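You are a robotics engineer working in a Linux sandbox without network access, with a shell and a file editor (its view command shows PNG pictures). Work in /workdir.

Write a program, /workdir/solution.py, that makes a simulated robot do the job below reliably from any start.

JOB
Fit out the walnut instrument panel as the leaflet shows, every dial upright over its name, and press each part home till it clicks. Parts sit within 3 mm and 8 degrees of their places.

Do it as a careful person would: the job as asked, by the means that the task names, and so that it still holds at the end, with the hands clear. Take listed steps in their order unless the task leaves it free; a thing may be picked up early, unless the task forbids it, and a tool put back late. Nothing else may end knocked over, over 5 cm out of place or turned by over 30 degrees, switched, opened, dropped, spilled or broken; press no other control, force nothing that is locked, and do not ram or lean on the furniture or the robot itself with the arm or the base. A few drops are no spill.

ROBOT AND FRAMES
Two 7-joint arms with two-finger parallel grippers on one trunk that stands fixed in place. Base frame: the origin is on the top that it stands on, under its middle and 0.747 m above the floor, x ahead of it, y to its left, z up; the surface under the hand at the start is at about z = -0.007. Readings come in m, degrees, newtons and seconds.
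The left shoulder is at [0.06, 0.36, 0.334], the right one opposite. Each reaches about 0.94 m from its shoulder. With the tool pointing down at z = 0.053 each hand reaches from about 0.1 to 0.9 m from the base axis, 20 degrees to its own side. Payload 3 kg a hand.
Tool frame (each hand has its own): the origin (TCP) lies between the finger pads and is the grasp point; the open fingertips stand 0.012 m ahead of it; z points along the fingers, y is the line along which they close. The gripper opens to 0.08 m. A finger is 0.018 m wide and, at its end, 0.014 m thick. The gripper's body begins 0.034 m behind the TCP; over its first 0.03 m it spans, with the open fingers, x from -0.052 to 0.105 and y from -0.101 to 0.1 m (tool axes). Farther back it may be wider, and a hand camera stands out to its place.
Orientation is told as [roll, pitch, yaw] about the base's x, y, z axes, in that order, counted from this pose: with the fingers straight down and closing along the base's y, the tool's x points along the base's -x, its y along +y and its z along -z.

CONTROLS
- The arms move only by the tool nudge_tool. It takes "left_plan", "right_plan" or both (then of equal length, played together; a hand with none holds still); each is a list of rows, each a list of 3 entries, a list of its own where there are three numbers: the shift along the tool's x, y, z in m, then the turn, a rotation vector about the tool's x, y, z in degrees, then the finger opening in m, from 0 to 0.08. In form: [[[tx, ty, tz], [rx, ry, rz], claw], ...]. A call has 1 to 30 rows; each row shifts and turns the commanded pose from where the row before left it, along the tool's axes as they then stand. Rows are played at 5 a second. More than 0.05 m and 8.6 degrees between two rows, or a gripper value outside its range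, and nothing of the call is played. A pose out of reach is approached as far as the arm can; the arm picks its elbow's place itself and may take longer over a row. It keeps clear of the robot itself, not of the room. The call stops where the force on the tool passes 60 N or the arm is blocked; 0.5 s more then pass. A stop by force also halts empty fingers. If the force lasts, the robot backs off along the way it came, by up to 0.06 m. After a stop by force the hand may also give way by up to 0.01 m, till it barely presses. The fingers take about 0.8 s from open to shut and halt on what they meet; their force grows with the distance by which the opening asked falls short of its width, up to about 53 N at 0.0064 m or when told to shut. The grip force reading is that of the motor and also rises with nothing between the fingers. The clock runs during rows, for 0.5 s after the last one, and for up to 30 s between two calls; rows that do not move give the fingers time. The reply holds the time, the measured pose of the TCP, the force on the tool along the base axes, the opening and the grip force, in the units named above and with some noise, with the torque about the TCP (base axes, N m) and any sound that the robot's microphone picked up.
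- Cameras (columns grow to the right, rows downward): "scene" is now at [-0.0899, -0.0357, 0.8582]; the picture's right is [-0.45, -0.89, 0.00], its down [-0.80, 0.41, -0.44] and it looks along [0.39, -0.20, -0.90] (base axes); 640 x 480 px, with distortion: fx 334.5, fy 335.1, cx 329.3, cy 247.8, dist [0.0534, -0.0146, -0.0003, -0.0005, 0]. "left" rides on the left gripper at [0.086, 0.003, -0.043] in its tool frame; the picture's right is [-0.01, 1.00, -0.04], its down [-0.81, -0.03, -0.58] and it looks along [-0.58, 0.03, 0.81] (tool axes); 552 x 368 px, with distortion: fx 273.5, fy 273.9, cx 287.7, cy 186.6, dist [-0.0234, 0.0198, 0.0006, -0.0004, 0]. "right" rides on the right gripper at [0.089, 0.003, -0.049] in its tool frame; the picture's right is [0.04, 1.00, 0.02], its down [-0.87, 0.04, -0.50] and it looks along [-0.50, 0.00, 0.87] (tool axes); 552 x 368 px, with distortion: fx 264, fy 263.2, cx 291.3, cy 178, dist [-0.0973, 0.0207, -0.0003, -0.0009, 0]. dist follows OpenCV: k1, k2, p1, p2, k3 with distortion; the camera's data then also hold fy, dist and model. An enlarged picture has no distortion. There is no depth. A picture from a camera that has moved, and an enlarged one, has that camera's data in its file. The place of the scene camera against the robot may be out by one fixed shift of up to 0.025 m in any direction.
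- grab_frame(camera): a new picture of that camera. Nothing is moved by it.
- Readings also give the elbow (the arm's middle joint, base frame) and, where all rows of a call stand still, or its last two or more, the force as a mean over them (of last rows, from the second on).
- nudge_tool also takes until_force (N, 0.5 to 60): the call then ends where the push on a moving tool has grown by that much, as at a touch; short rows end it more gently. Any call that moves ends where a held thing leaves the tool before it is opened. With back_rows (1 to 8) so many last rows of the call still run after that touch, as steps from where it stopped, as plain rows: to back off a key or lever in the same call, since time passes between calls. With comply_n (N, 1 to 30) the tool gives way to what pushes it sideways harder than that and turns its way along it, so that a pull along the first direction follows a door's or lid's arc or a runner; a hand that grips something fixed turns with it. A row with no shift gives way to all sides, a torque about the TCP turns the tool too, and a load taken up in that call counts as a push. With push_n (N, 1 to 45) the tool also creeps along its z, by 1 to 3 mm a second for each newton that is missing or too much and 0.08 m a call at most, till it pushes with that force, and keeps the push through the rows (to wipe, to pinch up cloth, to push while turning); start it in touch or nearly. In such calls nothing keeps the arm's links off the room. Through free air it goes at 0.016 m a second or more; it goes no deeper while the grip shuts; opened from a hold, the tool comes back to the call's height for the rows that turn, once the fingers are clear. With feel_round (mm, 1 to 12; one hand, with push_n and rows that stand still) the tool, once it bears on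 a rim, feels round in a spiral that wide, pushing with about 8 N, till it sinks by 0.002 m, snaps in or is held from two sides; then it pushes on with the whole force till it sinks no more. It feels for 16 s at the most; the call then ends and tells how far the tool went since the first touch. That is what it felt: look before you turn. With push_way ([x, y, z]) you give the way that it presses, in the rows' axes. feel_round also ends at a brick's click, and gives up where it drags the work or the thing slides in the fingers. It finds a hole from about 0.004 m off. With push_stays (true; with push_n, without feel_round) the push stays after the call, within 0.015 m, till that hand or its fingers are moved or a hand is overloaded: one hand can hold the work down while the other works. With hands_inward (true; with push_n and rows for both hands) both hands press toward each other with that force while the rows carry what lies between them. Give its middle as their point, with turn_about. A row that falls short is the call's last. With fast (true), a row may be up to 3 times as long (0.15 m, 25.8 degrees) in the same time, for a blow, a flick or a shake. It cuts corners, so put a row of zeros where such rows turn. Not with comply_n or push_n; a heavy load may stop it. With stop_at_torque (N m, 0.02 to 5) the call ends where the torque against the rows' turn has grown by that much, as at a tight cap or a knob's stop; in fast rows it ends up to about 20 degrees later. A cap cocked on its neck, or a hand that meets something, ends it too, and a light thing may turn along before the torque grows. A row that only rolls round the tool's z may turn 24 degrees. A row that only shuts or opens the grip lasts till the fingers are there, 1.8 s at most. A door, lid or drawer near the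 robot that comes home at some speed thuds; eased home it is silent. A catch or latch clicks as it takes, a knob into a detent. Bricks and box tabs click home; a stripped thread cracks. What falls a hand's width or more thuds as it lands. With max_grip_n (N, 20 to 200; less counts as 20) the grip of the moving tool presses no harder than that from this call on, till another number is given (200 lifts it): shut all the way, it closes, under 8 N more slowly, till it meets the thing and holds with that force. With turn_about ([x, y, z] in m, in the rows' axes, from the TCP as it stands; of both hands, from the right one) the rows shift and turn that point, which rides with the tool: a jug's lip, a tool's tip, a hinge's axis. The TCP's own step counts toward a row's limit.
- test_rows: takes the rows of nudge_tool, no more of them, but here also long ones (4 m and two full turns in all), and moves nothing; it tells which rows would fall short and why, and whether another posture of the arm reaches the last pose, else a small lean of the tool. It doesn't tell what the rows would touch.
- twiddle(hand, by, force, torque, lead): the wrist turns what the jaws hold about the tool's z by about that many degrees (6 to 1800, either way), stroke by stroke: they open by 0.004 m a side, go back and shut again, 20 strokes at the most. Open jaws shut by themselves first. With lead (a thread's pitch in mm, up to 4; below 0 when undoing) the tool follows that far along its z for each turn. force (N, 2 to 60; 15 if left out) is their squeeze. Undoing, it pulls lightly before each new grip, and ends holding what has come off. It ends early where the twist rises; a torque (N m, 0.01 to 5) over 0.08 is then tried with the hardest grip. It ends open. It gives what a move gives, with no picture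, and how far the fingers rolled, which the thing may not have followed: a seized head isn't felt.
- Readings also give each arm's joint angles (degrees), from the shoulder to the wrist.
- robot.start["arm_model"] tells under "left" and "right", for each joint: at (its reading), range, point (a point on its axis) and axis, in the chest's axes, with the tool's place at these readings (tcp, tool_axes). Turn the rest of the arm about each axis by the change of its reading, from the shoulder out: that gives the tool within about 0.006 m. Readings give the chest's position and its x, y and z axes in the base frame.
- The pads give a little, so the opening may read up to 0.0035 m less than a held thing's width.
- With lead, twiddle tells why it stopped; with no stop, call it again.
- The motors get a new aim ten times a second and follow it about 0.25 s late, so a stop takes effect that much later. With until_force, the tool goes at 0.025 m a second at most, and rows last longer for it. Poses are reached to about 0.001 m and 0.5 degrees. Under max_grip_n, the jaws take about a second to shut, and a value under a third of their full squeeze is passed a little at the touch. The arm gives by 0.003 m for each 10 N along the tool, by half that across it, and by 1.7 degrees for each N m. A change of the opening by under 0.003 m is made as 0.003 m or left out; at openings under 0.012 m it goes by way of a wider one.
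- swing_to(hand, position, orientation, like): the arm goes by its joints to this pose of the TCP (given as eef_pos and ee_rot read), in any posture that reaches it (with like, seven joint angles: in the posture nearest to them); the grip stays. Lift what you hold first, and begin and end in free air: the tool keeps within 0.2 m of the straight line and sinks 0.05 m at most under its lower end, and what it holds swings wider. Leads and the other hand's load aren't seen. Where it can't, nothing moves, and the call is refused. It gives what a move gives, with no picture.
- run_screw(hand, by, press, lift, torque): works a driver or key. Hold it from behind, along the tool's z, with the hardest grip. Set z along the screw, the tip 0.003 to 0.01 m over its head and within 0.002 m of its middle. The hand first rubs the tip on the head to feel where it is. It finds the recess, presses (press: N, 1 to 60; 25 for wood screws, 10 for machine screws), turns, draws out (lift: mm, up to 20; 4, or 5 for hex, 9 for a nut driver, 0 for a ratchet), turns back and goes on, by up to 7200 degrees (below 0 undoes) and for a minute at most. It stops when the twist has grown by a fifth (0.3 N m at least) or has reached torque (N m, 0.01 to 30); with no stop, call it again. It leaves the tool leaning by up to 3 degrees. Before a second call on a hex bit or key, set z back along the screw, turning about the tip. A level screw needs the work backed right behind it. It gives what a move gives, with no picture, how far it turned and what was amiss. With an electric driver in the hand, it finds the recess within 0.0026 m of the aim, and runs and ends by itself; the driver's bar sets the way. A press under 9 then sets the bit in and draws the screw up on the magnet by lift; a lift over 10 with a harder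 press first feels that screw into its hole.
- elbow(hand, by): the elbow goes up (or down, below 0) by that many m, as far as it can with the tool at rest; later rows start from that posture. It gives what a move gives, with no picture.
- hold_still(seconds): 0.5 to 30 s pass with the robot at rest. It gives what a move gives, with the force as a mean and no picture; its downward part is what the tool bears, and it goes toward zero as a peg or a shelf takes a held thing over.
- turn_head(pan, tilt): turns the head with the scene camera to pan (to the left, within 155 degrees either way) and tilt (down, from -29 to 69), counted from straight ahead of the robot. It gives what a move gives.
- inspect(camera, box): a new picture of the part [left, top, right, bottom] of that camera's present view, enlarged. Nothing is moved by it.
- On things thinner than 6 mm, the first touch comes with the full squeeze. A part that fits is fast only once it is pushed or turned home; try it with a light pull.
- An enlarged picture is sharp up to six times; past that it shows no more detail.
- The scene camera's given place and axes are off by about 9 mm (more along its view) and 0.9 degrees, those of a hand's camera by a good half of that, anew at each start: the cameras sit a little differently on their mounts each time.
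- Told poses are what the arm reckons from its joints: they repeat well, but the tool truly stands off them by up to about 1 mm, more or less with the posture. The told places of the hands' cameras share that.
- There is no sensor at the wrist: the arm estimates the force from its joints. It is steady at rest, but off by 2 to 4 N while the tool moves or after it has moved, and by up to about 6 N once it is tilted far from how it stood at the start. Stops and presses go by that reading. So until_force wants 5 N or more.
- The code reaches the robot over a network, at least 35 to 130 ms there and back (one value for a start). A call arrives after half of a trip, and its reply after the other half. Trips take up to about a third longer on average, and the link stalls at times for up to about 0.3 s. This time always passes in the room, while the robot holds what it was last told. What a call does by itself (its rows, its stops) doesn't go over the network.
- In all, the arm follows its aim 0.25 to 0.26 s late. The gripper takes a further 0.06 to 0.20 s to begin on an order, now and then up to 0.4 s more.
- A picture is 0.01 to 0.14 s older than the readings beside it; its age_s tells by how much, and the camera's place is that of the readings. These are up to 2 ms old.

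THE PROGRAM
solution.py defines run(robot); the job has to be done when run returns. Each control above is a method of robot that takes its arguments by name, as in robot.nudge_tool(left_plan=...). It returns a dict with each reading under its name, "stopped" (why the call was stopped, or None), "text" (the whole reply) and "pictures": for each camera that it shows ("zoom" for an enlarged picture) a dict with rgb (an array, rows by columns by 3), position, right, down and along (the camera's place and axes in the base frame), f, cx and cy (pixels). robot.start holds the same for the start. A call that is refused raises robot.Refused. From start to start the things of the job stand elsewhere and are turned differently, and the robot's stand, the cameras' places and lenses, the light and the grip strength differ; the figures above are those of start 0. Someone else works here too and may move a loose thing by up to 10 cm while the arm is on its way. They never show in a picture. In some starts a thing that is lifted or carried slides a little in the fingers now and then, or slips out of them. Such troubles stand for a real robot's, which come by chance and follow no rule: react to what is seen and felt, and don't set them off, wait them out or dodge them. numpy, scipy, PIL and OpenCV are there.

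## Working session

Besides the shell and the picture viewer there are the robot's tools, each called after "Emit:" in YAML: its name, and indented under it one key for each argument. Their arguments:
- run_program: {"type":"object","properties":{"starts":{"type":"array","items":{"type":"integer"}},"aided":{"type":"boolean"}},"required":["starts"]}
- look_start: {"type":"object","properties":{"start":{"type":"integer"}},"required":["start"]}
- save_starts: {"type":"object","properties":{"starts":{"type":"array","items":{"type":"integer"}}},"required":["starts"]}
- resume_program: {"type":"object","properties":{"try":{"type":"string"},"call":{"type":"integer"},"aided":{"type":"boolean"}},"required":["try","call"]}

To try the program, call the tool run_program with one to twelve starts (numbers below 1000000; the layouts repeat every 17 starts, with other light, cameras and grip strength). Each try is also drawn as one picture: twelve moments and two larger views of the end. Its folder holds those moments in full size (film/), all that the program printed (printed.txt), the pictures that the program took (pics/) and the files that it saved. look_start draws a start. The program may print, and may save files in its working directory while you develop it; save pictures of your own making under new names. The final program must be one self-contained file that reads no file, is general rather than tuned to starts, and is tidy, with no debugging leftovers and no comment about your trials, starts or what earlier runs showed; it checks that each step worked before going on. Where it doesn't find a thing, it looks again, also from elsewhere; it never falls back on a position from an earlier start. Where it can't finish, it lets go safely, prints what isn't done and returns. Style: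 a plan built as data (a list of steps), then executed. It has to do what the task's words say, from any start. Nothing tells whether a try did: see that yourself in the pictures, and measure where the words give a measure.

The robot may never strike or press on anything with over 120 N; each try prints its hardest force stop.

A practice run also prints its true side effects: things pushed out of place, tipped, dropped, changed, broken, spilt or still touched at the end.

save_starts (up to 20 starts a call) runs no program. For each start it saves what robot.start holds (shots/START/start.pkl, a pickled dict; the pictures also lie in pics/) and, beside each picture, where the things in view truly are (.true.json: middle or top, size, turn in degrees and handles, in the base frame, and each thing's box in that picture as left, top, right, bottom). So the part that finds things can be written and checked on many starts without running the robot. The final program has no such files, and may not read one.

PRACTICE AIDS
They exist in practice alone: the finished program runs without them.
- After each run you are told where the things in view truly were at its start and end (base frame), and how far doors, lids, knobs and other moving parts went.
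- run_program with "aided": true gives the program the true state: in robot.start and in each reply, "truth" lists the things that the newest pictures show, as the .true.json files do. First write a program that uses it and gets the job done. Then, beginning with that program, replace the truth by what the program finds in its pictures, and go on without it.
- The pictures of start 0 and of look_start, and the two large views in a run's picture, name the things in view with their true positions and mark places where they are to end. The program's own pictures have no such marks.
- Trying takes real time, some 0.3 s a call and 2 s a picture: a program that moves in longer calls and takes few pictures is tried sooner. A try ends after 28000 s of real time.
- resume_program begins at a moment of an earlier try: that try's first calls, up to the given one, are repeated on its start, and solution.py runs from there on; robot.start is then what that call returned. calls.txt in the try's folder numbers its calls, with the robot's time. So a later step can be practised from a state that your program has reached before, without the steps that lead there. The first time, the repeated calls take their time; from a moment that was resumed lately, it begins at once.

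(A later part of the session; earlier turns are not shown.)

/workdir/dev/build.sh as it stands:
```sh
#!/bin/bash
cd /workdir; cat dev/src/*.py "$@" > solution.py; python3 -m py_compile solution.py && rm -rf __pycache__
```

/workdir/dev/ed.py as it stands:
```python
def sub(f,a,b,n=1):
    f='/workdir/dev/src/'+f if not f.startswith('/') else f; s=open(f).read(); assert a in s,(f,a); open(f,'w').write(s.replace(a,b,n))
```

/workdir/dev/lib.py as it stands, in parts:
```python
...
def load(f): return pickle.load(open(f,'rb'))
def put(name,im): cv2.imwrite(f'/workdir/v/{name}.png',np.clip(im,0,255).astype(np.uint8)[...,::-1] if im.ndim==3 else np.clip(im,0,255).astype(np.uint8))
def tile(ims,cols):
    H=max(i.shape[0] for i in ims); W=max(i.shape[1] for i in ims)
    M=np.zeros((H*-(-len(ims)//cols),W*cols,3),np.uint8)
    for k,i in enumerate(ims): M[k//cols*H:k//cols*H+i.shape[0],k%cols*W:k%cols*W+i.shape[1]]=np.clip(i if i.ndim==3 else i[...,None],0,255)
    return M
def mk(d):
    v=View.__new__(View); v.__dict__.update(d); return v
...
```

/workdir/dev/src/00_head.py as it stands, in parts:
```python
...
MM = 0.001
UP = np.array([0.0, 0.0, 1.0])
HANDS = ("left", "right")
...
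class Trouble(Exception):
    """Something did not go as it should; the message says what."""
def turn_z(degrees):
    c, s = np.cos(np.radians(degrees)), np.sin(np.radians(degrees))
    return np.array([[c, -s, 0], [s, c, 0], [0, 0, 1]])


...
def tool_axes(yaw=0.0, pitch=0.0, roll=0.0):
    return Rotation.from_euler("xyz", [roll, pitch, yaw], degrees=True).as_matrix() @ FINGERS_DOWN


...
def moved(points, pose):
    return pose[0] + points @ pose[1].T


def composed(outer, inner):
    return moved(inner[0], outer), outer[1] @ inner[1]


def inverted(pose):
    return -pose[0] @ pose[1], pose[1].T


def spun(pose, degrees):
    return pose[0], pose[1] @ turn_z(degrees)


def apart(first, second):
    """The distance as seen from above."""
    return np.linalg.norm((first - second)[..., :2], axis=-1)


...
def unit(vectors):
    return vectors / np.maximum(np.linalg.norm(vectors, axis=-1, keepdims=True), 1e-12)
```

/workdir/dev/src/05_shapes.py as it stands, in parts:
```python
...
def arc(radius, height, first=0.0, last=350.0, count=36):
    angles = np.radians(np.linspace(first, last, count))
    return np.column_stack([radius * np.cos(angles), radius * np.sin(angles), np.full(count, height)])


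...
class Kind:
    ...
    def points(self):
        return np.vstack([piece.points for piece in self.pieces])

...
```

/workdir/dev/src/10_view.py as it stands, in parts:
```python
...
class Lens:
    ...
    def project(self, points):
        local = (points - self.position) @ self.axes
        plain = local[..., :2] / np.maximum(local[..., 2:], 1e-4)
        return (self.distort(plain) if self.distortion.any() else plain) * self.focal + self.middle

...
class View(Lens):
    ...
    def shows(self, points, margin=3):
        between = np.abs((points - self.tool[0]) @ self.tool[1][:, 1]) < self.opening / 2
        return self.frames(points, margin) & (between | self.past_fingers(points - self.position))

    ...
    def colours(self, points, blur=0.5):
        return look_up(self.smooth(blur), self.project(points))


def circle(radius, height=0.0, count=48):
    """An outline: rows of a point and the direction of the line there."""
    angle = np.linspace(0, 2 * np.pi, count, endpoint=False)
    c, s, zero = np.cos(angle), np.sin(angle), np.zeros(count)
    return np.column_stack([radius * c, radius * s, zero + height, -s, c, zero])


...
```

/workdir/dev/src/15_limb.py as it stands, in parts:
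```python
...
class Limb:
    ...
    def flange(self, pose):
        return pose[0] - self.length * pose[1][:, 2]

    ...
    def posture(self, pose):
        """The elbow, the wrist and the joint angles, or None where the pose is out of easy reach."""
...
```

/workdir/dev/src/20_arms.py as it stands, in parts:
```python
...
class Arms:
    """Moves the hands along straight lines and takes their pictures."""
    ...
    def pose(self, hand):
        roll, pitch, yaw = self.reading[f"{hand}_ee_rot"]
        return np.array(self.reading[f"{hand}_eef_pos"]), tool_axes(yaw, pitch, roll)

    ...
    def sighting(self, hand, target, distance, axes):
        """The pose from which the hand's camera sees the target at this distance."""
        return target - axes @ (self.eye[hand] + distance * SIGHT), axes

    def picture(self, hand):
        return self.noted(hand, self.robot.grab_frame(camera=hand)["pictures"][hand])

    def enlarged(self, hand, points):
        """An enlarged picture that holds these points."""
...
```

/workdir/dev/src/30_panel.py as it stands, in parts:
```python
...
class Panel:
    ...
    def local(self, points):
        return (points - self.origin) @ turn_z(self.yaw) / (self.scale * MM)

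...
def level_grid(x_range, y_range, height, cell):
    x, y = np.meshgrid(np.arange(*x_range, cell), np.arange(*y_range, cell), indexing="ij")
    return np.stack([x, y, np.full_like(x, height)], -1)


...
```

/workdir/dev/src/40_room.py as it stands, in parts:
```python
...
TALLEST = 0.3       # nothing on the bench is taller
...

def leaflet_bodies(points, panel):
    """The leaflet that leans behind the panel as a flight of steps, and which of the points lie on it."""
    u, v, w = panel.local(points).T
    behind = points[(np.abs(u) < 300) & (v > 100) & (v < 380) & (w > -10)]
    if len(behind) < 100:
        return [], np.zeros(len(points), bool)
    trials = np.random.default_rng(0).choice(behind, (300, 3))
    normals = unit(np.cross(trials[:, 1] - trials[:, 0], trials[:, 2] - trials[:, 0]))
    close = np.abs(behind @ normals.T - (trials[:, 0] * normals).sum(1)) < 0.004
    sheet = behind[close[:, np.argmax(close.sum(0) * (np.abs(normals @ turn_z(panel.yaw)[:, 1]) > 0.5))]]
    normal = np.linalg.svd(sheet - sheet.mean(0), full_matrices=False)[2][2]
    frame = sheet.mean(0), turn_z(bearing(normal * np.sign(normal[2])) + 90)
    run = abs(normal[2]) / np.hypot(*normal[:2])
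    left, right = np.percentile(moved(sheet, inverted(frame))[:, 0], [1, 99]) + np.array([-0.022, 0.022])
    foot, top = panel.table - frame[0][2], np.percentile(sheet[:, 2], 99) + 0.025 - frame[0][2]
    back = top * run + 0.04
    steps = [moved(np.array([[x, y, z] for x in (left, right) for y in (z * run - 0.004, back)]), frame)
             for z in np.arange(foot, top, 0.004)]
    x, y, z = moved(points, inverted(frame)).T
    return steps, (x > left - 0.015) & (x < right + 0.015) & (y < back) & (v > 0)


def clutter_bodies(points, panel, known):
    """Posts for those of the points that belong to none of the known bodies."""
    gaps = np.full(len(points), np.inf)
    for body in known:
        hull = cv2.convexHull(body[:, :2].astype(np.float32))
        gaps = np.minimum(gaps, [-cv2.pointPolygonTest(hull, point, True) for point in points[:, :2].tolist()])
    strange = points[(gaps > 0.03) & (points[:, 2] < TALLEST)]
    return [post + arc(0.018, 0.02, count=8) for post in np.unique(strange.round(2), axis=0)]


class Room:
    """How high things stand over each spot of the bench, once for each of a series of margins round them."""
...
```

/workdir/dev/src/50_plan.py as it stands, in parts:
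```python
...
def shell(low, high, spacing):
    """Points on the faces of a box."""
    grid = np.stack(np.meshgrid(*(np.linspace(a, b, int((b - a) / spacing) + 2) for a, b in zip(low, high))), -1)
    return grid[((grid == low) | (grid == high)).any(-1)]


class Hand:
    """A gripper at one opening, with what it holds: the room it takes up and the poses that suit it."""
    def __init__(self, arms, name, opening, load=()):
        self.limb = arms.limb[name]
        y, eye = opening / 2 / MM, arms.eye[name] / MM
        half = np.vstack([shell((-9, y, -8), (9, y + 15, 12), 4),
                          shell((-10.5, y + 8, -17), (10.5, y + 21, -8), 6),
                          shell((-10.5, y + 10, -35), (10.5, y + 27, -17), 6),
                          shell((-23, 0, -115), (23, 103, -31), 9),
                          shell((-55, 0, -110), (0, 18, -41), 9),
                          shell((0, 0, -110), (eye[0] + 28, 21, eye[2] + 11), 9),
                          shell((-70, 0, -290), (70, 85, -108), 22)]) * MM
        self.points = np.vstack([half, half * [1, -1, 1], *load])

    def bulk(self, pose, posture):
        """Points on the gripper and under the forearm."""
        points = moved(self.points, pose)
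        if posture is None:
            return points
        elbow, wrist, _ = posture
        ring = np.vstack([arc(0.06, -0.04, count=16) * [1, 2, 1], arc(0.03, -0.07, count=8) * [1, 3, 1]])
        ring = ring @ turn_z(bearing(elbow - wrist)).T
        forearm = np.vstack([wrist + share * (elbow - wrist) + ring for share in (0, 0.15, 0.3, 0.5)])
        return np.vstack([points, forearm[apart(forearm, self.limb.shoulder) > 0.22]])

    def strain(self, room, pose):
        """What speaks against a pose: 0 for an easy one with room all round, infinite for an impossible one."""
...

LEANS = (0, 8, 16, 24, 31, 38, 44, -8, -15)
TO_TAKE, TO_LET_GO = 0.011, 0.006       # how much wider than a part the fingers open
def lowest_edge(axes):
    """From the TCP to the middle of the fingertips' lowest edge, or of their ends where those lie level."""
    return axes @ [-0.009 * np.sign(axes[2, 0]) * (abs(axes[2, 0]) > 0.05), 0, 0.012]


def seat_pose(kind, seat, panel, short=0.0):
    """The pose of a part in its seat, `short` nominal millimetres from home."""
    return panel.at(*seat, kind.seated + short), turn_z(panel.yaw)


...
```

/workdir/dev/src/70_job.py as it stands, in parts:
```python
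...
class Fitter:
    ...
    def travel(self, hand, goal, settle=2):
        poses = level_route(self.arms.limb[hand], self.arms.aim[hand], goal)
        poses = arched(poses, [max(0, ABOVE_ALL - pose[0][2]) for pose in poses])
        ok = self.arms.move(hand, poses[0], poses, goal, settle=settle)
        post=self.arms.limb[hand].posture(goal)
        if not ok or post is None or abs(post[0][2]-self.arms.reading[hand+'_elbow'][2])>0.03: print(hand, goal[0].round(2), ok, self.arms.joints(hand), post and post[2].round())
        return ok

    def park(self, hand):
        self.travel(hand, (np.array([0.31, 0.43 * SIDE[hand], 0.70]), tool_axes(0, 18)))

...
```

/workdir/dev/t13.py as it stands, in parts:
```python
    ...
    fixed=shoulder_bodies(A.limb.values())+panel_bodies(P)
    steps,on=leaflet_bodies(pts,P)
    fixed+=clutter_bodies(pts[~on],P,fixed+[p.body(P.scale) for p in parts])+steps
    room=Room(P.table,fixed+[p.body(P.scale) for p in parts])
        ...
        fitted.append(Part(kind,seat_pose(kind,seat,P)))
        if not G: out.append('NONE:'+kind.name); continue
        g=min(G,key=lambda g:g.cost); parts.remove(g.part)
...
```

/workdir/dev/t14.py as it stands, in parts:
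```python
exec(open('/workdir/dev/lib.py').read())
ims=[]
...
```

View /workdir/v/a.png

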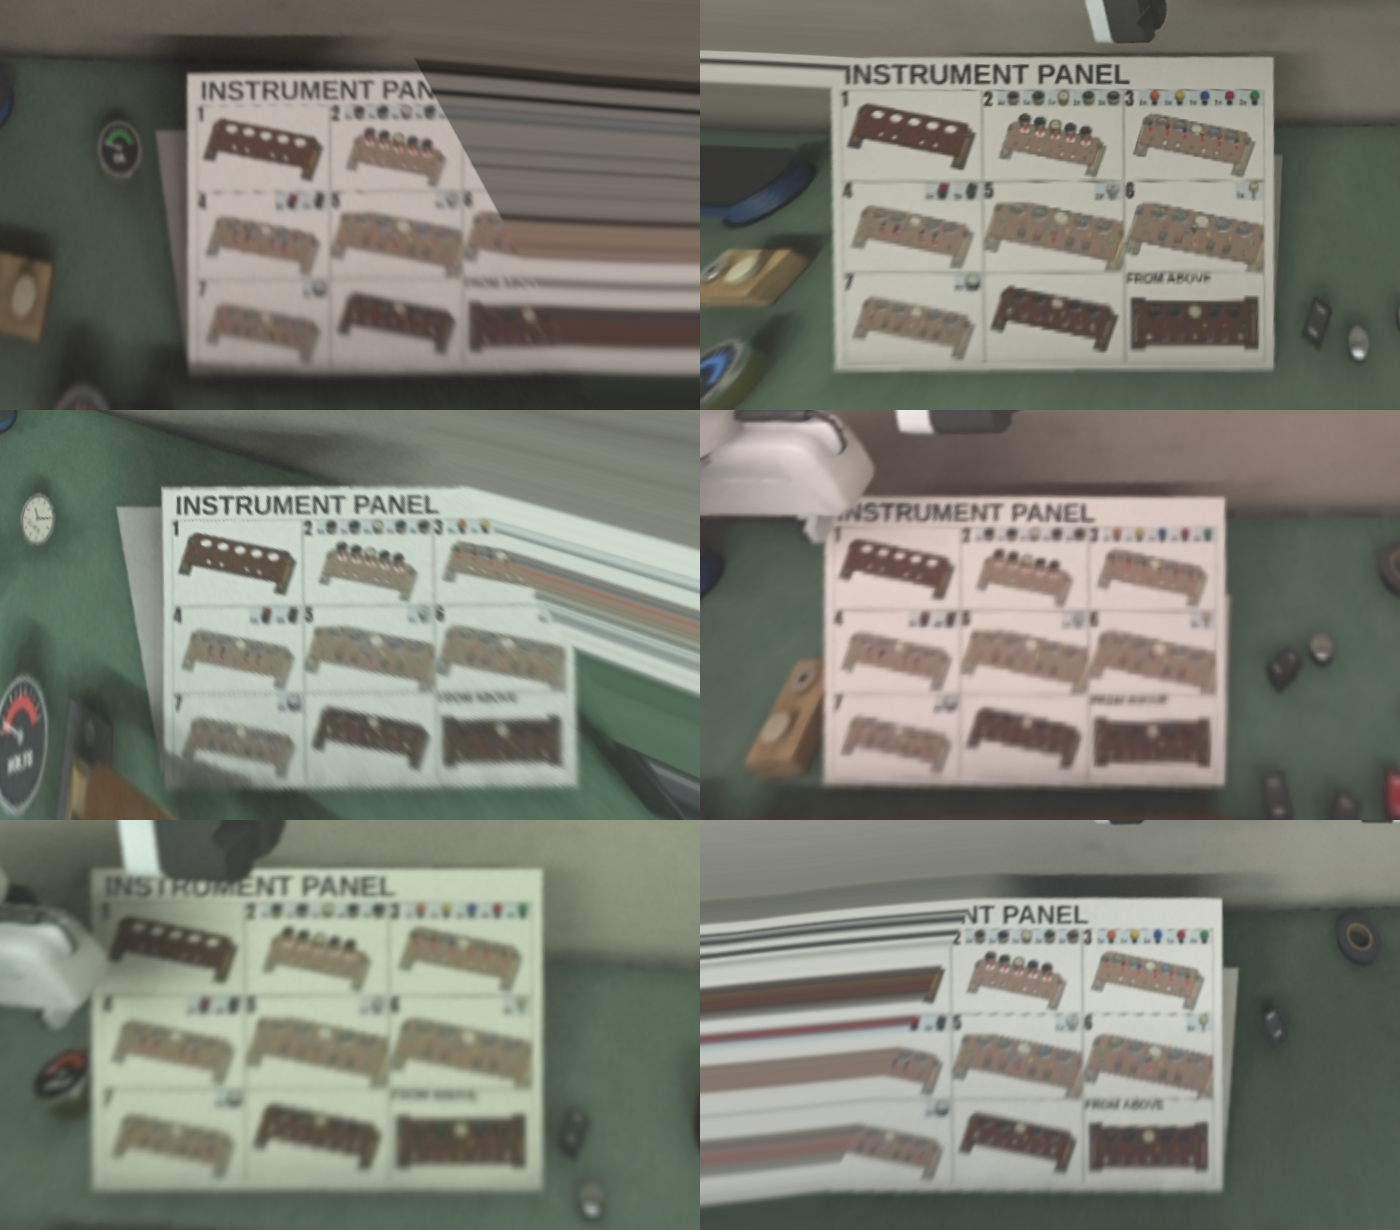

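```bash
cd /workdir
cat > dev/x7.py <<'E'
import pickle
def run(robot):
    f=Fitter(robot); A=f.arms; out=[]
    A.mount={'left': np.array([ 0.0036,  0.0044, -0.0021, -0.0025, -0.0036,  0.0014]), 'right': np.array([-0.0017, -0.0023, -0.006 , -0.0031,  0.0037,  0.0032])}
    for h in ('left','right'): f.park(h)
    S=np.array([0.50,0.30,0.40]); A.opening['left']=0.03
    f.travel('left',(S,tool_axes(0)))
    f.travel('right',A.sighting('right',S+0.06*UP,0.50,tool_axes(90,-66)))
    for yaw in (0,-90,-180):
        f.travel('left',(S,tool_axes(yaw)))
        out.append((A.pose('left'),A.picture('right').__dict__,A.enlarged('right',S+np.array([[-.15,0,-.02],[.15,0,.2]])).__dict__))
    pickle.dump((robot.start,out),open('views.pkl','wb'))
    print(A.reading['left_elbow']); r=robot.elbow(hand='left',by=-0.08); print(r['left_elbow'],r['time'],r['left_eef_pos']); r=robot.elbow(hand='left',by=0.3); print(r['text'][-900:],r['left_elbow'],r['time'],r['left_eef_pos'],r['left_joint angles'],A.limb['left'].posture(A.aim['left']))
E
dev/build.sh dev/x7.py
```

```text
(no output)
```

Emit:
run_program:
  starts: [2]
  aided: true

```text
start 2: the program ran to its end; ended at 32 s after 15 calls; force stops 0; side effects: none; picture: runs/020_start2/film.png
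truly, at the start (base frame, m): cream choke pull middle [0.537, 0.379, 0.027], turned 19.0 degrees; fuel gauge middle [0.318, 0.433, 0.016], turned -60.0 degrees; oil gauge middle [0.204, 0.362, 0.02], turned -64.0 degrees; dash clock middle [0.216, 0.291, 0.023], turned -72.0 degrees; water gauge middle [0.463, 0.321, 0.018], turned -100.0 degrees; volt gauge middle [0.34, 0.331, 0.021], turned -87.0 degrees; green warning jewel middle [0.325, -0.323, 0.021], turned -152.0 degrees; red warning jewel middle [0.362, -0.327, 0.021], turned 54.0 degrees; blue warning jewel middle [0.367, -0.285, 0.021], turned 19.0 degrees; yellow warning jewel middle [0.33, -0.281, 0.021], turned -29.0 degrees; orange warning jewel middle [0.358, -0.368, 0.021], turned -35.0 degrees; green warning jewel middle [0.321, -0.364, 0.021], turned -143.0 degrees; black dash rocker middle [0.431, -0.242, 0.013], turned -91.0 degrees; red dash rocker middle [0.431, -0.293, 0.013], turned -107.0 degrees; black dash rocker middle [0.422, -0.362, 0.013], turned -61.0 degrees; black dash rocker middle [0.522, -0.253, 0.013], turned -118.0 degrees
truly, at the end (base frame, m): cream choke pull middle [0.537, 0.379, 0.027], turned 19.0 degrees; fuel gauge middle [0.318, 0.433, 0.016], turned -60.0 degrees; oil gauge middle [0.204, 0.362, 0.02], turned -64.0 degrees; dash clock middle [0.216, 0.291, 0.023], turned -72.0 degrees; water gauge middle [0.463, 0.321, 0.018], turned -100.0 degrees; volt gauge middle [0.34, 0.331, 0.021], turned -87.0 degrees; green warning jewel middle [0.325, -0.323, 0.021], turned -152.0 degrees; red warning jewel middle [0.362, -0.327, 0.021], turned 54.0 degrees; blue warning jewel middle [0.367, -0.285, 0.021], turned 19.0 degrees; yellow warning jewel middle [0.33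, -0.281, 0.021], turned -29.0 degrees; orange warning jewel middle [0.358, -0.368, 0.021], turned -35.0 degrees; green warning jewel middle [0.321, -0.364, 0.021], turned -143.0 degrees; black dash rocker middle [0.431, -0.242, 0.013], turned -91.0 degrees; red dash rocker middle [0.431, -0.293, 0.013], turned -107.0 degrees; black dash rocker middle [0.422, -0.362, 0.013], turned -61.0 degrees; black dash rocker middle [0.522, -0.253, 0.013], turned -118.0 degrees
[0.0339, 0.4011, 0.6569]
[0.0469, 0.144, 0.5788] 29.8 [0.5007, 0.2996, 0.4005]
time: 31.6
left_eef_pos: [0.5007, 0.2999, 0.4004]
left_ee_rot: [0.0, -0.1, 179.8]
left_contact_force: [0.2, -0.9, 0.2]
left_wrist_torque: [0.05, 0.07, -0.02]
left_grip_width: 0.0304
left_grip_force: 0.2
left_joint angles: [-21.5, -22.8, 25.7, 129.8, 10.2, 71.3, -181.0]
left_elbow: [0.023, 0.3071, 0.654]
left hand out of reach, approached as far as the arm can: row 1
right_eef_pos: [0.497, -0.1223, 0.5367]
right_ee_rot: [0.1, -66.1, 89.8]
right_contact_force: [1.7, 0.3, 1.2]
right_wrist_torque: [-0.02, 0.01, 0.13]
right_grip_width: 0.0801
right_grip_force: 0.1
right_joint angles: [59.1, -29.9, -39.1, 128.8, 51.4, 58.3, -92.0]
right_elbow: [0.0522, -0.4741, 0.6399]
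chest position: [-0.0001, -0.0003, 0.3341]
chest axes: [[1.0, 0.0, 0.0], [0.0, 1.0, 0.0], [0.0, 0.0, 1.0]] [0.023, 0.3071, 0.654] 31.6 [0.5007, 0.2999, 0.4004] [-21.5, -22.8, 25.7, 129.8, 10.2, 71.3, -181.0] (array([0.02788499, 0.36657779, 0.65904279]), array([0.4133875 , 0.31234472, 0.6071765 ]), array([   9.08813615,  -20.37680515,   -1.20931181,  130.08799126,
         -0.44240458,   70.34040123, -171.99914284]))
```

```bash
cd /workdir
cat > dev/t15.py <<'E'
exec(open('/workdir/dev/lib.py').read())
class R: pass
r=R(); r.start,out=load('runs/020_start2/views.pkl'); A=Arms(r); H=Hand(A,'left',0.03); ims=[]
for pose,a,b in out:
    v=mk(a); k=2
    im=cv2.resize(v.rgb,None,fx=k,fy=k,interpolation=cv2.INTER_CUBIC); q=(v.project(moved(H.points,pose))+.5)*k-.5
    m=np.zeros(im.shape[:2],np.uint8)
    for p in q: cv2.circle(m,tuple(np.round(p).astype(int)),0,255,-1)
    m=cv2.morphologyEx(m,cv2.MORPH_CLOSE,cv2.getStructuringElement(cv2.MORPH_ELLIPSE,(31,31)))
    cv2.drawContours(im,cv2.findContours(m,cv2.RETR_LIST,cv2.CHAIN_APPROX_NONE)[0],-1,(255,0,255),1)
    lo=np.maximum(q.min(0)-90,0).astype(int); hi=(q.max(0)+90).astype(int); ims.append(im[lo[1]:hi[1],lo[0]:hi[0]][::-1,::-1])
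put('a',tile(ims,3))
E
python3 dev/t15.py
```

```text
(no output)
```

View /workdir/v/a.png

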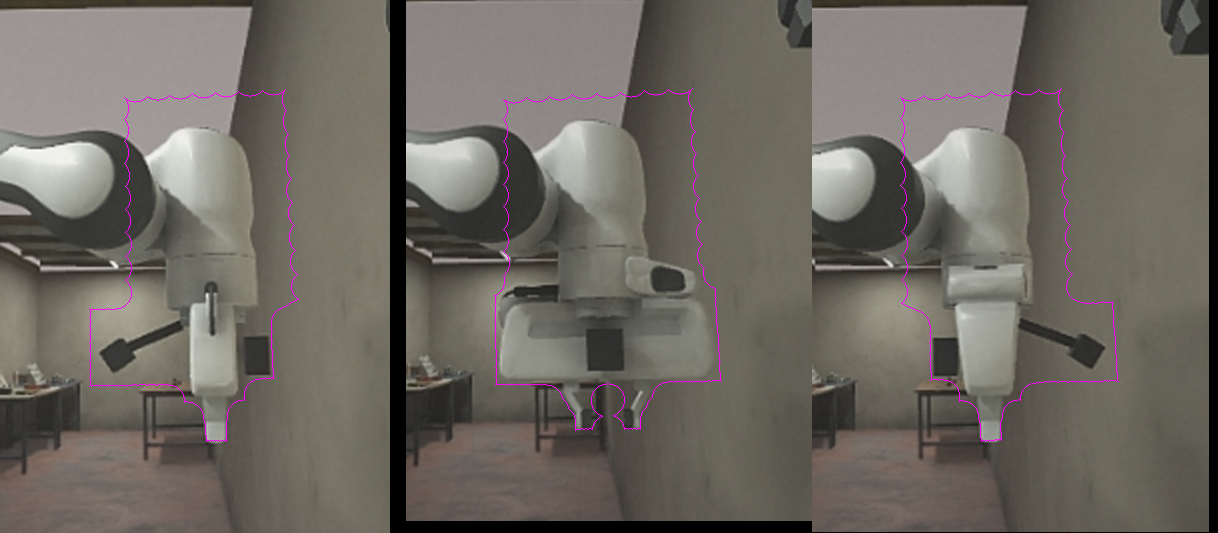

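```bash
cd /workdir && python3 - <<'E'
exec(open('dev/ed.py').read())
sub('50_plan.py','''                          shell((-55, 0, -110), (0, 18, -41), 9),
                          shell((0, 0, -110), (eye[0] + 28, 21, eye[2] + 11), 9),
                          shell((-70, 0, -290), (70, 85, -108), 22)]) * MM
''','''                          shell((-53, 0, -86), (0, 18, -44), 9),
                          shell((0, 0, -100), (eye[0] + 28, 21, eye[2] + 11), 9),
                          shell((-34, 0, -150), (34, 90, -108), 15),
                          *(arc(47, z, 0, 180, 10) for z in range(-280, -100, 25))]) * MM
''')
sub('50_plan.py','arc(0.06, -0.04, count=16) * [1, 2, 1], arc(0.03, -0.07, count=8) * [1, 3, 1]','arc(0.06, -0.03, count=16) * [1, 1.9, 1], arc(0.035, -0.065, count=8) * [1, 2.4, 1]')
sub('50_plan.py','(0, 8, 16, 24, 31, 38, 44, -8, -15)','(0, 8, 16, 23, 30, 35, 40, 45, -8, -15, -22)')
s=open('dev/src/40_room.py').read()
a=s.index('def leaflet_bodies'); b=s.index('def clutter_bodies')
s=s[:a]+'''def leaflet_plane(points, panel):
    """The pose of the sheet that leans behind the panel (x along its foot, y up its face), and the points on it."""
    u, v, w = panel.local(points).T
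    behind = points[(np.abs(u) < 300) & (v > 100) & (v < 380) & (w > -10)]
    if len(behind) < 100:
        raise Trouble("the leaflet cannot be made out")
    trials = np.random.default_rng(0).choice(behind, (300, 3))
    normals = unit(np.cross(trials[:, 1] - trials[:, 0], trials[:, 2] - trials[:, 0]))
    close = np.abs(behind @ normals.T - (trials[:, 0] * normals).sum(1)) < 0.004
    sheet = behind[close[:, np.argmax(close.sum(0) * (np.abs(normals @ turn_z(panel.yaw)[:, 1]) > 0.5))]]
    middle = sheet.mean(0)
    normal = np.linalg.svd(sheet - middle, full_matrices=False)[2][2]
    normal = normal * np.sign(normal[2])
    along = unit(np.cross(UP, normal))
    slope = np.cross(normal, along)
    return (middle - slope * (middle[2] - panel.table) / slope[2], np.column_stack([along, slope, normal])), sheet


def leaflet_bodies(points, views, panel):
    """The leaflet as a flight of steps; its sides lie where the white of the paper ends."""
    pose, sheet = leaflet_plane(points, panel)
    sides = []
    for rough, inward in zip(np.percentile(moved(sheet, inverted(pose))[:, 0], [1, 99]), (1, -1)):
        strip = level_grid((rough - 0.03, rough + 0.03), (0.03, 0.17), 0, MM)
        grid = moved(strip, pose)
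        steps = sum(np.gradient(np.log(view.colours(grid).mean(-1) + 25), axis=0) * view.shows(grid) for view in views)
        sides.append(strip[np.argmax(inward * steps.sum(1)), 0, 0] - inward * 2 * MM)
    length = np.ptp(sides) / np.sqrt(2) + 0.01
    back = moved(np.array([[x, length, -0.01] for x in sides]), pose) * [1, 1, 0]
    return [np.vstack([moved(np.array([[x, y, 2 * MM] for x in sides]), pose), back]) for y in np.arange(0, length, 0.004)]


'''+s[b:]
open('dev/src/40_room.py','w').write(s)
sub('/workdir/dev/t13.py','''    steps,on=leaflet_bodies(pts,P)
    fixed+=clutter_bodies(pts[~on],P,fixed+[p.body(P.scale) for p in parts])+steps''','''    fixed+=leaflet_bodies(pts,d['wide']['left']+d['wide']['right'],P)
    fixed+=clutter_bodies(pts,fixed+[p.body(P.scale) for p in parts])''')
sub('40_room.py','''def clutter_bodies(points, panel, known):
    """Posts for those of the points that belong to none of the known bodies."""
    gaps = np.full(len(points), np.inf)
    for body in known:
        hull = cv2.convexHull(body[:, :2].astype(np.float32))
        gaps = np.minimum(gaps, [-cv2.pointPolygonTest(hull, point, True) for point in points[:, :2].tolist()])
    strange = points[(gaps > 0.03) & (points[:, 2] < TALLEST)]
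    return [post + arc(0.018, 0.02, count=8) for post in np.unique(strange.round(2), axis=0)]
''','''def clutter_bodies(points, known):
    """Posts for those of the points that belong to none of the known bodies."""
    posts = np.unique(points[points[:, 2] < TALLEST].round(2), axis=0).tolist()
    for body in known:
        hull = cv2.convexHull(body[:, :2].astype(np.float32))
        posts = [post for post in posts if cv2.pointPolygonTest(hull, post[:2], True) < -0.03]
    return [post + arc(0.018, 0.02, count=8) for post in posts]
''')
sub('/workdir/dev/t13.py','''out.append('NONE:'+kind.name); continue''','''out.append('NONE:'+kind.name); why(kind,seat); continue''')
sub('/workdir/dev/t13.py','''ims=[]
for L''','''def why(kind,seat):
    p=[p for p in parts if p.kind is kind][0]; parts.remove(p); room=Room(P.table,fixed+[q.body(P.scale) for q in parts+fitted[:-1]]); sc=P.scale*MM; res={}
    for name, turn in itertools.product(HANDS, np.arange(0, max(kind.symmetry, 1), 90 if kind.symmetry == 180 else 15)):
        width = np.ptp(kind.points @ turn_z(turn)[:, 1]) * sc
        for tag,H,pose in (('pick',Hand(A,name,width+TO_TAKE),p.pose),('seat',Hand(A,name,width+TO_LET_GO),seat_pose(kind,seat,P,kind.left_to_press))):
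            for lean in LEANS:
                axes = tool_axes(turn, lean); grip = (-kind.held * sc - lowest_edge(axes)[2]) * UP, axes
                if any(np.isfinite(H.strain(room,composed(spun(pose,sp),grip))) for sp in np.arange(0,360,kind.symmetry or 15)): res.setdefault(tag+name[0].upper()+(str(turn) if kind.symmetry==180 else ''),set()).add(lean)
    print('    ',kind.name,seat,p.pose[0][:2].round(2),{k:(min(v),max(v)) for k,v in sorted(res.items())})
ims=[]
for L''')
E
python3 dev/t13.py plan $(seq 0 10) $(seq 12 16)
```

```text
     black rocker (57, -53) [ 0.32 -0.68] {'pickR0': (-8, 45), 'seatL0': (-15, 40), 'seatL90': (-15, 45), 'seatR90': (35, 45)}
     black rocker (114, -53) [ 0.53 -0.49] {'seatL0': (-22, -15), 'seatL90': (-15, 45), 'seatR90': (40, 45)}
0 9s R0:0.2 L-8:1.5^0.21 L0:0.3 R16:1.5 R23:2.0 R23:3.0 R16:1.3 R23:2.5 R40:4.1 R35:2.7 R30:2.6 R8:4.5 R23:4.8 NONE:black rocker NONE:black rocker L16:1.8^0.22 L-8:0.6 R-8:1.5 R45:5.6
     black rocker (114, -53) [ 0.46 -0.34] {'pickR90': (16, 16), 'seatL90': (-15, 45), 'seatR90': (30, 45)}
     knob (174, -53) [ 0.61 -0.46] {'pickR': (-22, 0), 'seatL': (-22, 45), 'seatR': (30, 45)}
1 10s R0:0.3 R0:0.1 R0:0.1 R-15:2.0 R16:1.6 R16:2.5 R23:2.9 R23:3.4 R30:2.8 R23:2.9 R30:2.1 R0:0.7 R16:1.8 R40:7.6 NONE:black rocker R23:2.9 L23:1.9 R0:0.4 NONE:knob
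     oil gauge (-76, 46) [0.2  0.36] {'pickR': (45, 45), 'seatL': (-22, 45), 'seatR': (-22, 45)}
     black rocker (114, -53) [ 0.52 -0.25] {'pickR0': (-22, 45), 'seatL90': (-22, 45), 'seatR90': (-15, 45)}
2 11s R30:4.5^0.23 NONE:oil gauge R-8:1.6^0.23 L0:0.4^0.30 R0:1.5^0.25 L-22:3.3^0.27 R16:3.3 L0:1.2 L0:0.9 R16:1.5 L0:1.4 R0:0.5 R0:2.3 R0:0.3 NONE:black rocker L0:0.6^0.23 L0:0.3^0.25 R0:0.8 R16:2.3
     black rocker (-114, -53) [ 0.42 -0.64] {'pickR0': (-8, 45), 'seatL90': (-15, 45), 'seatR90': (-15, 45)}
     red rocker (-57, -53) [ 0.36 -0.57] {'pickR0': (-22, 35), 'seatL0': (-22, 30), 'seatL90': (-15, 40), 'seatR90': (30, 40)}
     black rocker (114, -53) [ 0.54 -0.49] {'pickR0': (-22, -22), 'seatL90': (-15, 45), 'seatR90': (40, 45)}
3 10s R0:0.4 R8:0.7 L0:0.4 L-22:3.4 L-8:2.9 R-22:2.8 R-15:3.4 R23:3.1 R35:2.9 R35:3.0 R30:2.9 NONE:black rocker NONE:red rocker R40:5.1 NONE:black rocker L0:1.0 L0:0.0 R8:1.2 R35:9.0
     fuel gauge (-152, 46) [0.18 0.47] {'seatL': (-22, 45), 'seatR': (-22, 45)}
4 10s NONE:fuel gauge L16:5.4 L35:5.7 L16:1.2 L0:0.5^0.21 L35:4.0 L35:4.4 L-22:2.9 L-8:0.8^0.23 L0:0.5 L-22:2.4^0.23 R0:1.0^0.28 R0:3.9 L-8:1.3 L8:1.3 L23:2.7^0.21 L23:1.6 R-15:1.9^0.28 R0:0.4
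     black rocker (114, -53) [ 0.56 -0.43] {'pickR0': (-22, 45), 'seatL90': (-15, 45), 'seatR90': (30, 45)}
     knob (174, -53) [ 0.61 -0.41] {'pickR': (-22, -15), 'seatL': (-22, 45), 'seatR': (35, 45)}
5 10s L0:0.6 R0:1.2^0.22 L0:0.2 R-15:2.3^0.21 L0:0.6 R16:3.2 R8:1.3 R30:4.1 R40:4.9 R30:2.6 R35:2.8 R0:0.3 R30:3.2 R35:2.7 NONE:black rocker R16:3.2^0.24 R-22:2.4 R0:0.7 NONE:knob
     black rocker (114, -53) [ 0.32 -0.13] {'pickL0': (-22, 45), 'pickR0': (-15, 23), 'seatL90': (-15, 45), 'seatR90': (-15, 45)}
6 10s L-22:4.6^0.21 L23:3.1 L45:5.5 L23:1.8 L0:0.8 L30:3.2 L30:3.1 L23:3.0 L-8:1.5 L0:0.4 L0:0.3 R0:1.0 R0:0.5 R0:2.2 NONE:black rocker L30:3.1 L23:2.3 R-15:2.3^0.21 L0:0.6
7 10s L16:1.5 L0:0.6^0.25 R45:6.4^0.46 L0:0.1^0.25 R0:1.7 R-8:2.0 L0:3.6 R-22:3.4 R16:2.2 R16:1.9 L0:0.5 R0:0.1 R30:5.5 R0:0.7 R8:0.9 R30:5.4^0.24 R30:3.3^0.25 R0:0.5 R-15:2.2
     black rocker (114, -53) [ 0.45 -0.46] {'pickR0': (-22, 45), 'seatL90': (-15, 45), 'seatR90': (30, 45)}
8 10s L0:0.7 L0:0.1 R0:0.4 R8:0.7 R8:1.4 R8:2.0 R23:2.5 R8:1.2 R16:1.8 R30:6.1 R35:3.2 R0:1.7 R16:1.5 R40:6.3^0.26 NONE:black rocker L-22:2.5 L-8:1.0^0.21 R0:0.3 R40:4.2^0.22
     black rocker (114, -53) [ 0.46 -0.04] {'seatL90': (-15, 45), 'seatR90': (-15, 45)}
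9 10s L8:0.9 L0:1.1 L23:1.8 L30:2.2 L0:0.7 L23:2.7 L23:2.4 L16:2.0 L8:1.1 L0:0.4 L0:0.6 R8:1.2 R0:1.1 L16:4.2 NONE:black rocker L23:2.4 L-22:2.5^0.23 R-22:2.1 R0:0.4
     black rocker (114, -53) [ 0.37 -0.46] {'pickR0': (-22, 45), 'seatL90': (-15, 45), 'seatR90': (30, 45)}
10 10s R0:0.3 R0:0.2 R8:0.9 L0:0.4 L-15:1.8 R45:5.4 R45:7.5^0.22 R30:2.8 R45:4.4 R35:3.2 R45:3.7 R16:1.3 R30:3.6 R40:3.1 NONE:black rocker L0:0.3 L0:0.3 R0:0.9 R45:7.8^0.21
     black rocker (114, -53) [ 0.57 -0.25] {'pickR0': (-22, 45), 'seatL90': (-15, 45), 'seatR90': (-15, 45)}
12 10s R40:4.5 L0:0.4 R0:1.0^0.22 L0:0.2 R0:1.4 R35:4.5 L8:2.8^0.23 L-15:2.6^0.23 L-22:3.6^0.25 L-8:2.2^0.23 L40:4.6^0.23 R23:2.1 R0:0.4 R-8:4.0 NONE:black rocker L16:1.4 L8:0.9 R0:0.4 R23:2.3
     black rocker (114, -53) [ 0.54 -0.46] {'seatL90': (-15, 45), 'seatR90': (35, 45)}
13 10s R0:0.4 L0:0.4 R0:0.5 R-15:2.0 L-8:2.5 R16:2.3 R0:0.9 R8:1.2 R23:2.4 R30:2.1 R30:2.5 R8:3.6 R16:2.0 R40:8.0 NONE:black rocker L0:0.1 L0:0.0 R0:1.0 R35:8.0
     black rocker (57, -53) [ 0.64 -0.43] {'seatL0': (-15, 40), 'seatL90': (-22, 40), 'seatR0': (30, 45), 'seatR90': (16, 40)}
     black rocker (114, -53) [ 0.39 -0.45] {'seatL90': (-22, 45), 'seatR90': (23, 45)}
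14 10s L0:0.7 R0:0.3 L0:0.0 L0:0.1 R0:0.1 R35:3.8 R30:3.7 R30:4.3 R23:2.0 R40:4.2 R45:4.3 R0:0.7 R8:3.5 NONE:black rocker NONE:black rocker L0:0.1 L8:0.6 R0:0.5 R30:3.6
     black rocker (114, -53) [ 0.38 -0.53] {'pickR0': (-15, 23), 'seatL90': (-15, 45), 'seatR90': (35, 45)}
     knob (174, -53) [ 0.59 -0.48] {'pickR': (-22, 0), 'seatL': (-15, 45), 'seatR': (35, 45)}
15 10s R0:0.7 L0:0.3 R0:0.4 R16:1.4 R16:1.9 R8:1.6 R35:5.8 R8:1.2 R23:3.2 R35:3.1 R30:2.1 R23:2.3 R35:6.6 R40:4.8 NONE:black rocker L0:0.4 L0:0.0 R0:0.4 NONE:knob
     red rocker (-57, -53) [ 0.45 -0.42] {'pickR90': (8, 16), 'seatL0': (-22, 35), 'seatL90': (-15, 45), 'seatR0': (23, 30), 'seatR90': (23, 45)}
     black rocker (57, -53) [ 0.39 -0.58] {'pickR0': (-22, 45), 'pickR90': (-22, 30), 'seatL0': (-15, 40), 'seatL90': (-15, 45), 'seatR90': (40, 45)}
     black rocker (114, -53) [ 0.34 -0.49] {'pickR0': (-22, 45), 'seatL90': (-15, 45), 'seatR90': (40, 45)}
16 9s L0:0.2 R0:0.2 L8:0.7 L0:0.4 L-15:2.3 R35:3.3 R16:2.2 R23:2.3 R30:3.2 R40:3.3 R45:4.7 R16:1.3 NONE:red rocker NONE:black rocker NONE:black rocker L0:0.1 L0:0.0 R0:0.5 R45:7.6
```

```bash
cd /workdir
cat > dev/x8.py <<'E'
import re
def run(robot):
    f=Fitter(robot); A=f.arms; h='left'; limb=A.limb[h]
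    for o in ('left','right'): f.park(o)
    print(limb.limits.tolist())
    def rows(poses):
        p,a=A.aim[h]; out=[]
        for q,b in poses:
            out.append([((q-p)@a).tolist(),Rotation.from_matrix(a.T@b).as_rotvec(degrees=True).tolist(),0.05]); p,a=q,b
        return out
    def probe(az,turn,lean,z,radii):
        d=turn_z(az)[:,0]; poses=[(limb.shoulder*[1,1,0]+d*r+z*UP,tool_axes(az+turn,lean)) for r in radii]
        via=[(limb.shoulder*[1,1,0]+d*0.45+0.3*UP,tool_axes(az+turn*k/2,lean)) for k in (0,1,2)]
        r=robot.test_rows(left_plan=rows(via+poses)); t=r.get('left hand would fall short','')
        m=re.search(r'row (\d+): ([^;]*)',t); k=int(m.group(1))-5 if m else len(poses)-1
        p=poses[max(k,0)]; post=limb.posture(p)
        print(az,turn,lean,z,'r %.2f flange %.3f'%(radii[max(k,0)],apart(limb.flange(p),limb.shoulder)),post and ('wrist %.3f'%apart(post[1],limb.shoulder),post[2].round().astype(int).tolist()),m and m.group(2)[:32])
    for lean in (0,20,35,50):
        for z in (0.035,0.08,0.16): probe(0,0,lean,z,np.arange(0.36,0.1,-0.01)-lean/700)
    for turn in (45,90): probe(0,turn,35,0.08,np.arange(0.36,0.1,-0.01))
    for lean in (35,45): probe(45,0,lean,0.04,np.arange(0.33,0.08,-0.01))
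    for turn,lean in ((0,0),(0,-22),(0,30),(-180,35),(-90,35)):
        for z in (0.035,0.16): probe(-30,turn,lean,z,np.arange(0.5,1.0,0.02))
E
dev/build.sh dev/x8.py
```

```text
(no output)
```

Emit:
run_program:
  starts: [4]
  aided: true

```text
start 4: the program ran to its end; ended at 9 s after 28 calls; force stops 0; side effects: none; picture: runs/021_start4/film.png
truly, at the start (base frame, m): cream choke pull middle [0.442, 0.53, 0.034], turned -100.0 degrees; oil gauge middle [0.365, 0.443, 0.025], turned -130.0 degrees; dash clock middle [0.28, 0.432, 0.03], turned -91.0 degrees; water gauge middle [0.273, 0.571, 0.023], turned -89.0 degrees; volt gauge middle [0.534, 0.385, 0.027], turned -86.0 degrees; green warning jewel middle [0.237, -0.243, 0.026], turned 77.0 degrees; red warning jewel middle [0.236, -0.194, 0.026], turned 7.0 degrees; blue warning jewel middle [0.194, -0.244, 0.026], turned -149.0 degrees; yellow warning jewel middle [0.239, -0.292, 0.026], turned -17.0 degrees; orange warning jewel middle [0.193, -0.195, 0.026], turned -143.0 degrees; green warning jewel middle [0.195, -0.293, 0.026], turned -115.0 degrees; black dash rocker middle [0.336, -0.245, 0.017], turned 64.0 degrees; red dash rocker middle [0.339, -0.176, 0.017], turned 71.0 degrees; black dash rocker middle [0.314, -0.323, 0.017], turned -136.0 degrees; black dash rocker middle [0.432, -0.164, 0.017], turned -96.0 degrees; chrome choke ferrule middle [0.454, 0.571, 0.038], turned -2.0 degrees
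truly, at the end (base frame, m): cream choke pull middle [0.442, 0.53, 0.034], turned -100.0 degrees; oil gauge middle [0.365, 0.443, 0.025], turned -130.0 degrees; dash clock middle [0.28, 0.432, 0.03], turned -91.0 degrees; water gauge middle [0.273, 0.571, 0.023], turned -89.0 degrees; volt gauge middle [0.534, 0.385, 0.027], turned -86.0 degrees; green warning jewel middle [0.237, -0.243, 0.026], turned 77.0 degrees; red warning jewel middle [0.236, -0.194, 0.026], turned 7.0 degrees; blue warning jewel middle [0.194, -0.244, 0.026], turned -149.0 degrees; yellow warning jewel middle [0.239, -0.292, 0.026], turned -17.0 degrees; orange warning jewel middle [0.193, -0.195, 0.026], turned -143.0 degrees; green warning jewel middle [0.195, -0.293, 0.026], turned -115.0 degrees; black dash rocker middle [0.336, -0.245, 0.017], turned 64.0 degrees; red dash rocker middle [0.339, -0.176, 0.017], turned 71.0 degrees; black dash rocker middle [0.314, -0.323, 0.017], turned -136.0 degrees; black dash rocker middle [0.432, -0.164, 0.017], turned -96.0 degrees; chrome choke ferrule middle [0.454, 0.571, 0.038], turned -2.0 degrees
[[-164.0, 164.0], [-99.0, 99.0], [-164.0, 164.0], [6.0, 174.0], [-164.0, 164.0], [-33.0, 179.0], [-209.0, 119.0]]
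0 0 0 0.035 r 0.21 flange 0.210 None the arm would meet the robot's b
0 0 0 0.08 r 0.25 flange 0.250 None joint 4 at its end (1 is at the 
0 0 0 0.16 r 0.27 flange 0.270 None the arm would meet the robot's b
0 0 20 0.035 r 0.18 flange 0.252 None the arm would meet the robot's b
0 0 20 0.08 r 0.19 flange 0.262 None the arm would meet the robot's b
0 0 20 0.16 r 0.19 flange 0.262 None the arm would meet the robot's b
0 0 35 0.035 r 0.15 flange 0.269 ('wrist 0.211', [-83, 24, 64, 171, -44, 45, 30]) joint 4 at its end (1 is at the 
0 0 35 0.08 r 0.13 flange 0.249 None the arm would meet the robot's b
0 0 35 0.16 r 0.14 flange 0.259 None the arm would meet the robot's b
0 0 50 0.035 r 0.13 flange 0.287 ('wrist 0.231', [0, 14, 0, 167, 0, 49, 0]) the arm would meet the robot's b
0 0 50 0.08 r 0.11 flange 0.267 ('wrist 0.219', [-98, 24, 82, 171, -31, 64, 24]) the arm would meet the robot's b
0 0 50 0.16 r 0.11 flange 0.267 None joint 4 at its end (1 is at the 
0 45 35 0.08 r 0.15 flange 0.249 None the arm would meet the robot's b
0 90 35 0.08 r 0.23 flange 0.259 None joint 4 at its end (1 is at the 
45 0 35 0.04 r 0.15 flange 0.269 ('wrist 0.213', [-134, 27, 69, 171, -47, 48, 32]) joint 4 at its end (1 is at the 
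45 0 45 0.04 r 0.13 flange 0.276 ('wrist 0.214', [-45, 9, 0, 171, 0, 45, 0]) the arm would meet the robot's b
-30 0 0 0.035 r 0.80 flange 0.800 None the arm is stretched
-30 0 0 0.16 r 0.80 flange 0.800 None the arm is stretched
-30 0 -22 0.035 r 0.86 flange 0.782 None the arm is stretched
-30 0 -22 0.16 r 0.88 flange 0.802 None the arm is stretched
-30 0 30 0.035 r 0.68 flange 0.784 None the arm is stretched
-30 0 30 0.16 r 0.68 flange 0.784 None the arm is stretched
-30 -180 35 0.035 r 0.88 flange 0.761 None joint 2 at its end (1 is at the 
-30 -180 35 0.16 r 0.90 flange 0.781 None the arm is stretched
-30 -90 35 0.035 r 0.78 flange 0.789 None the arm is stretched
-30 -90 35 0.16 r 0.78 flange 0.789 ('wrist 0.704', [36, 61, 4, 51, -39, 77, -70]) the arm is stretched
```

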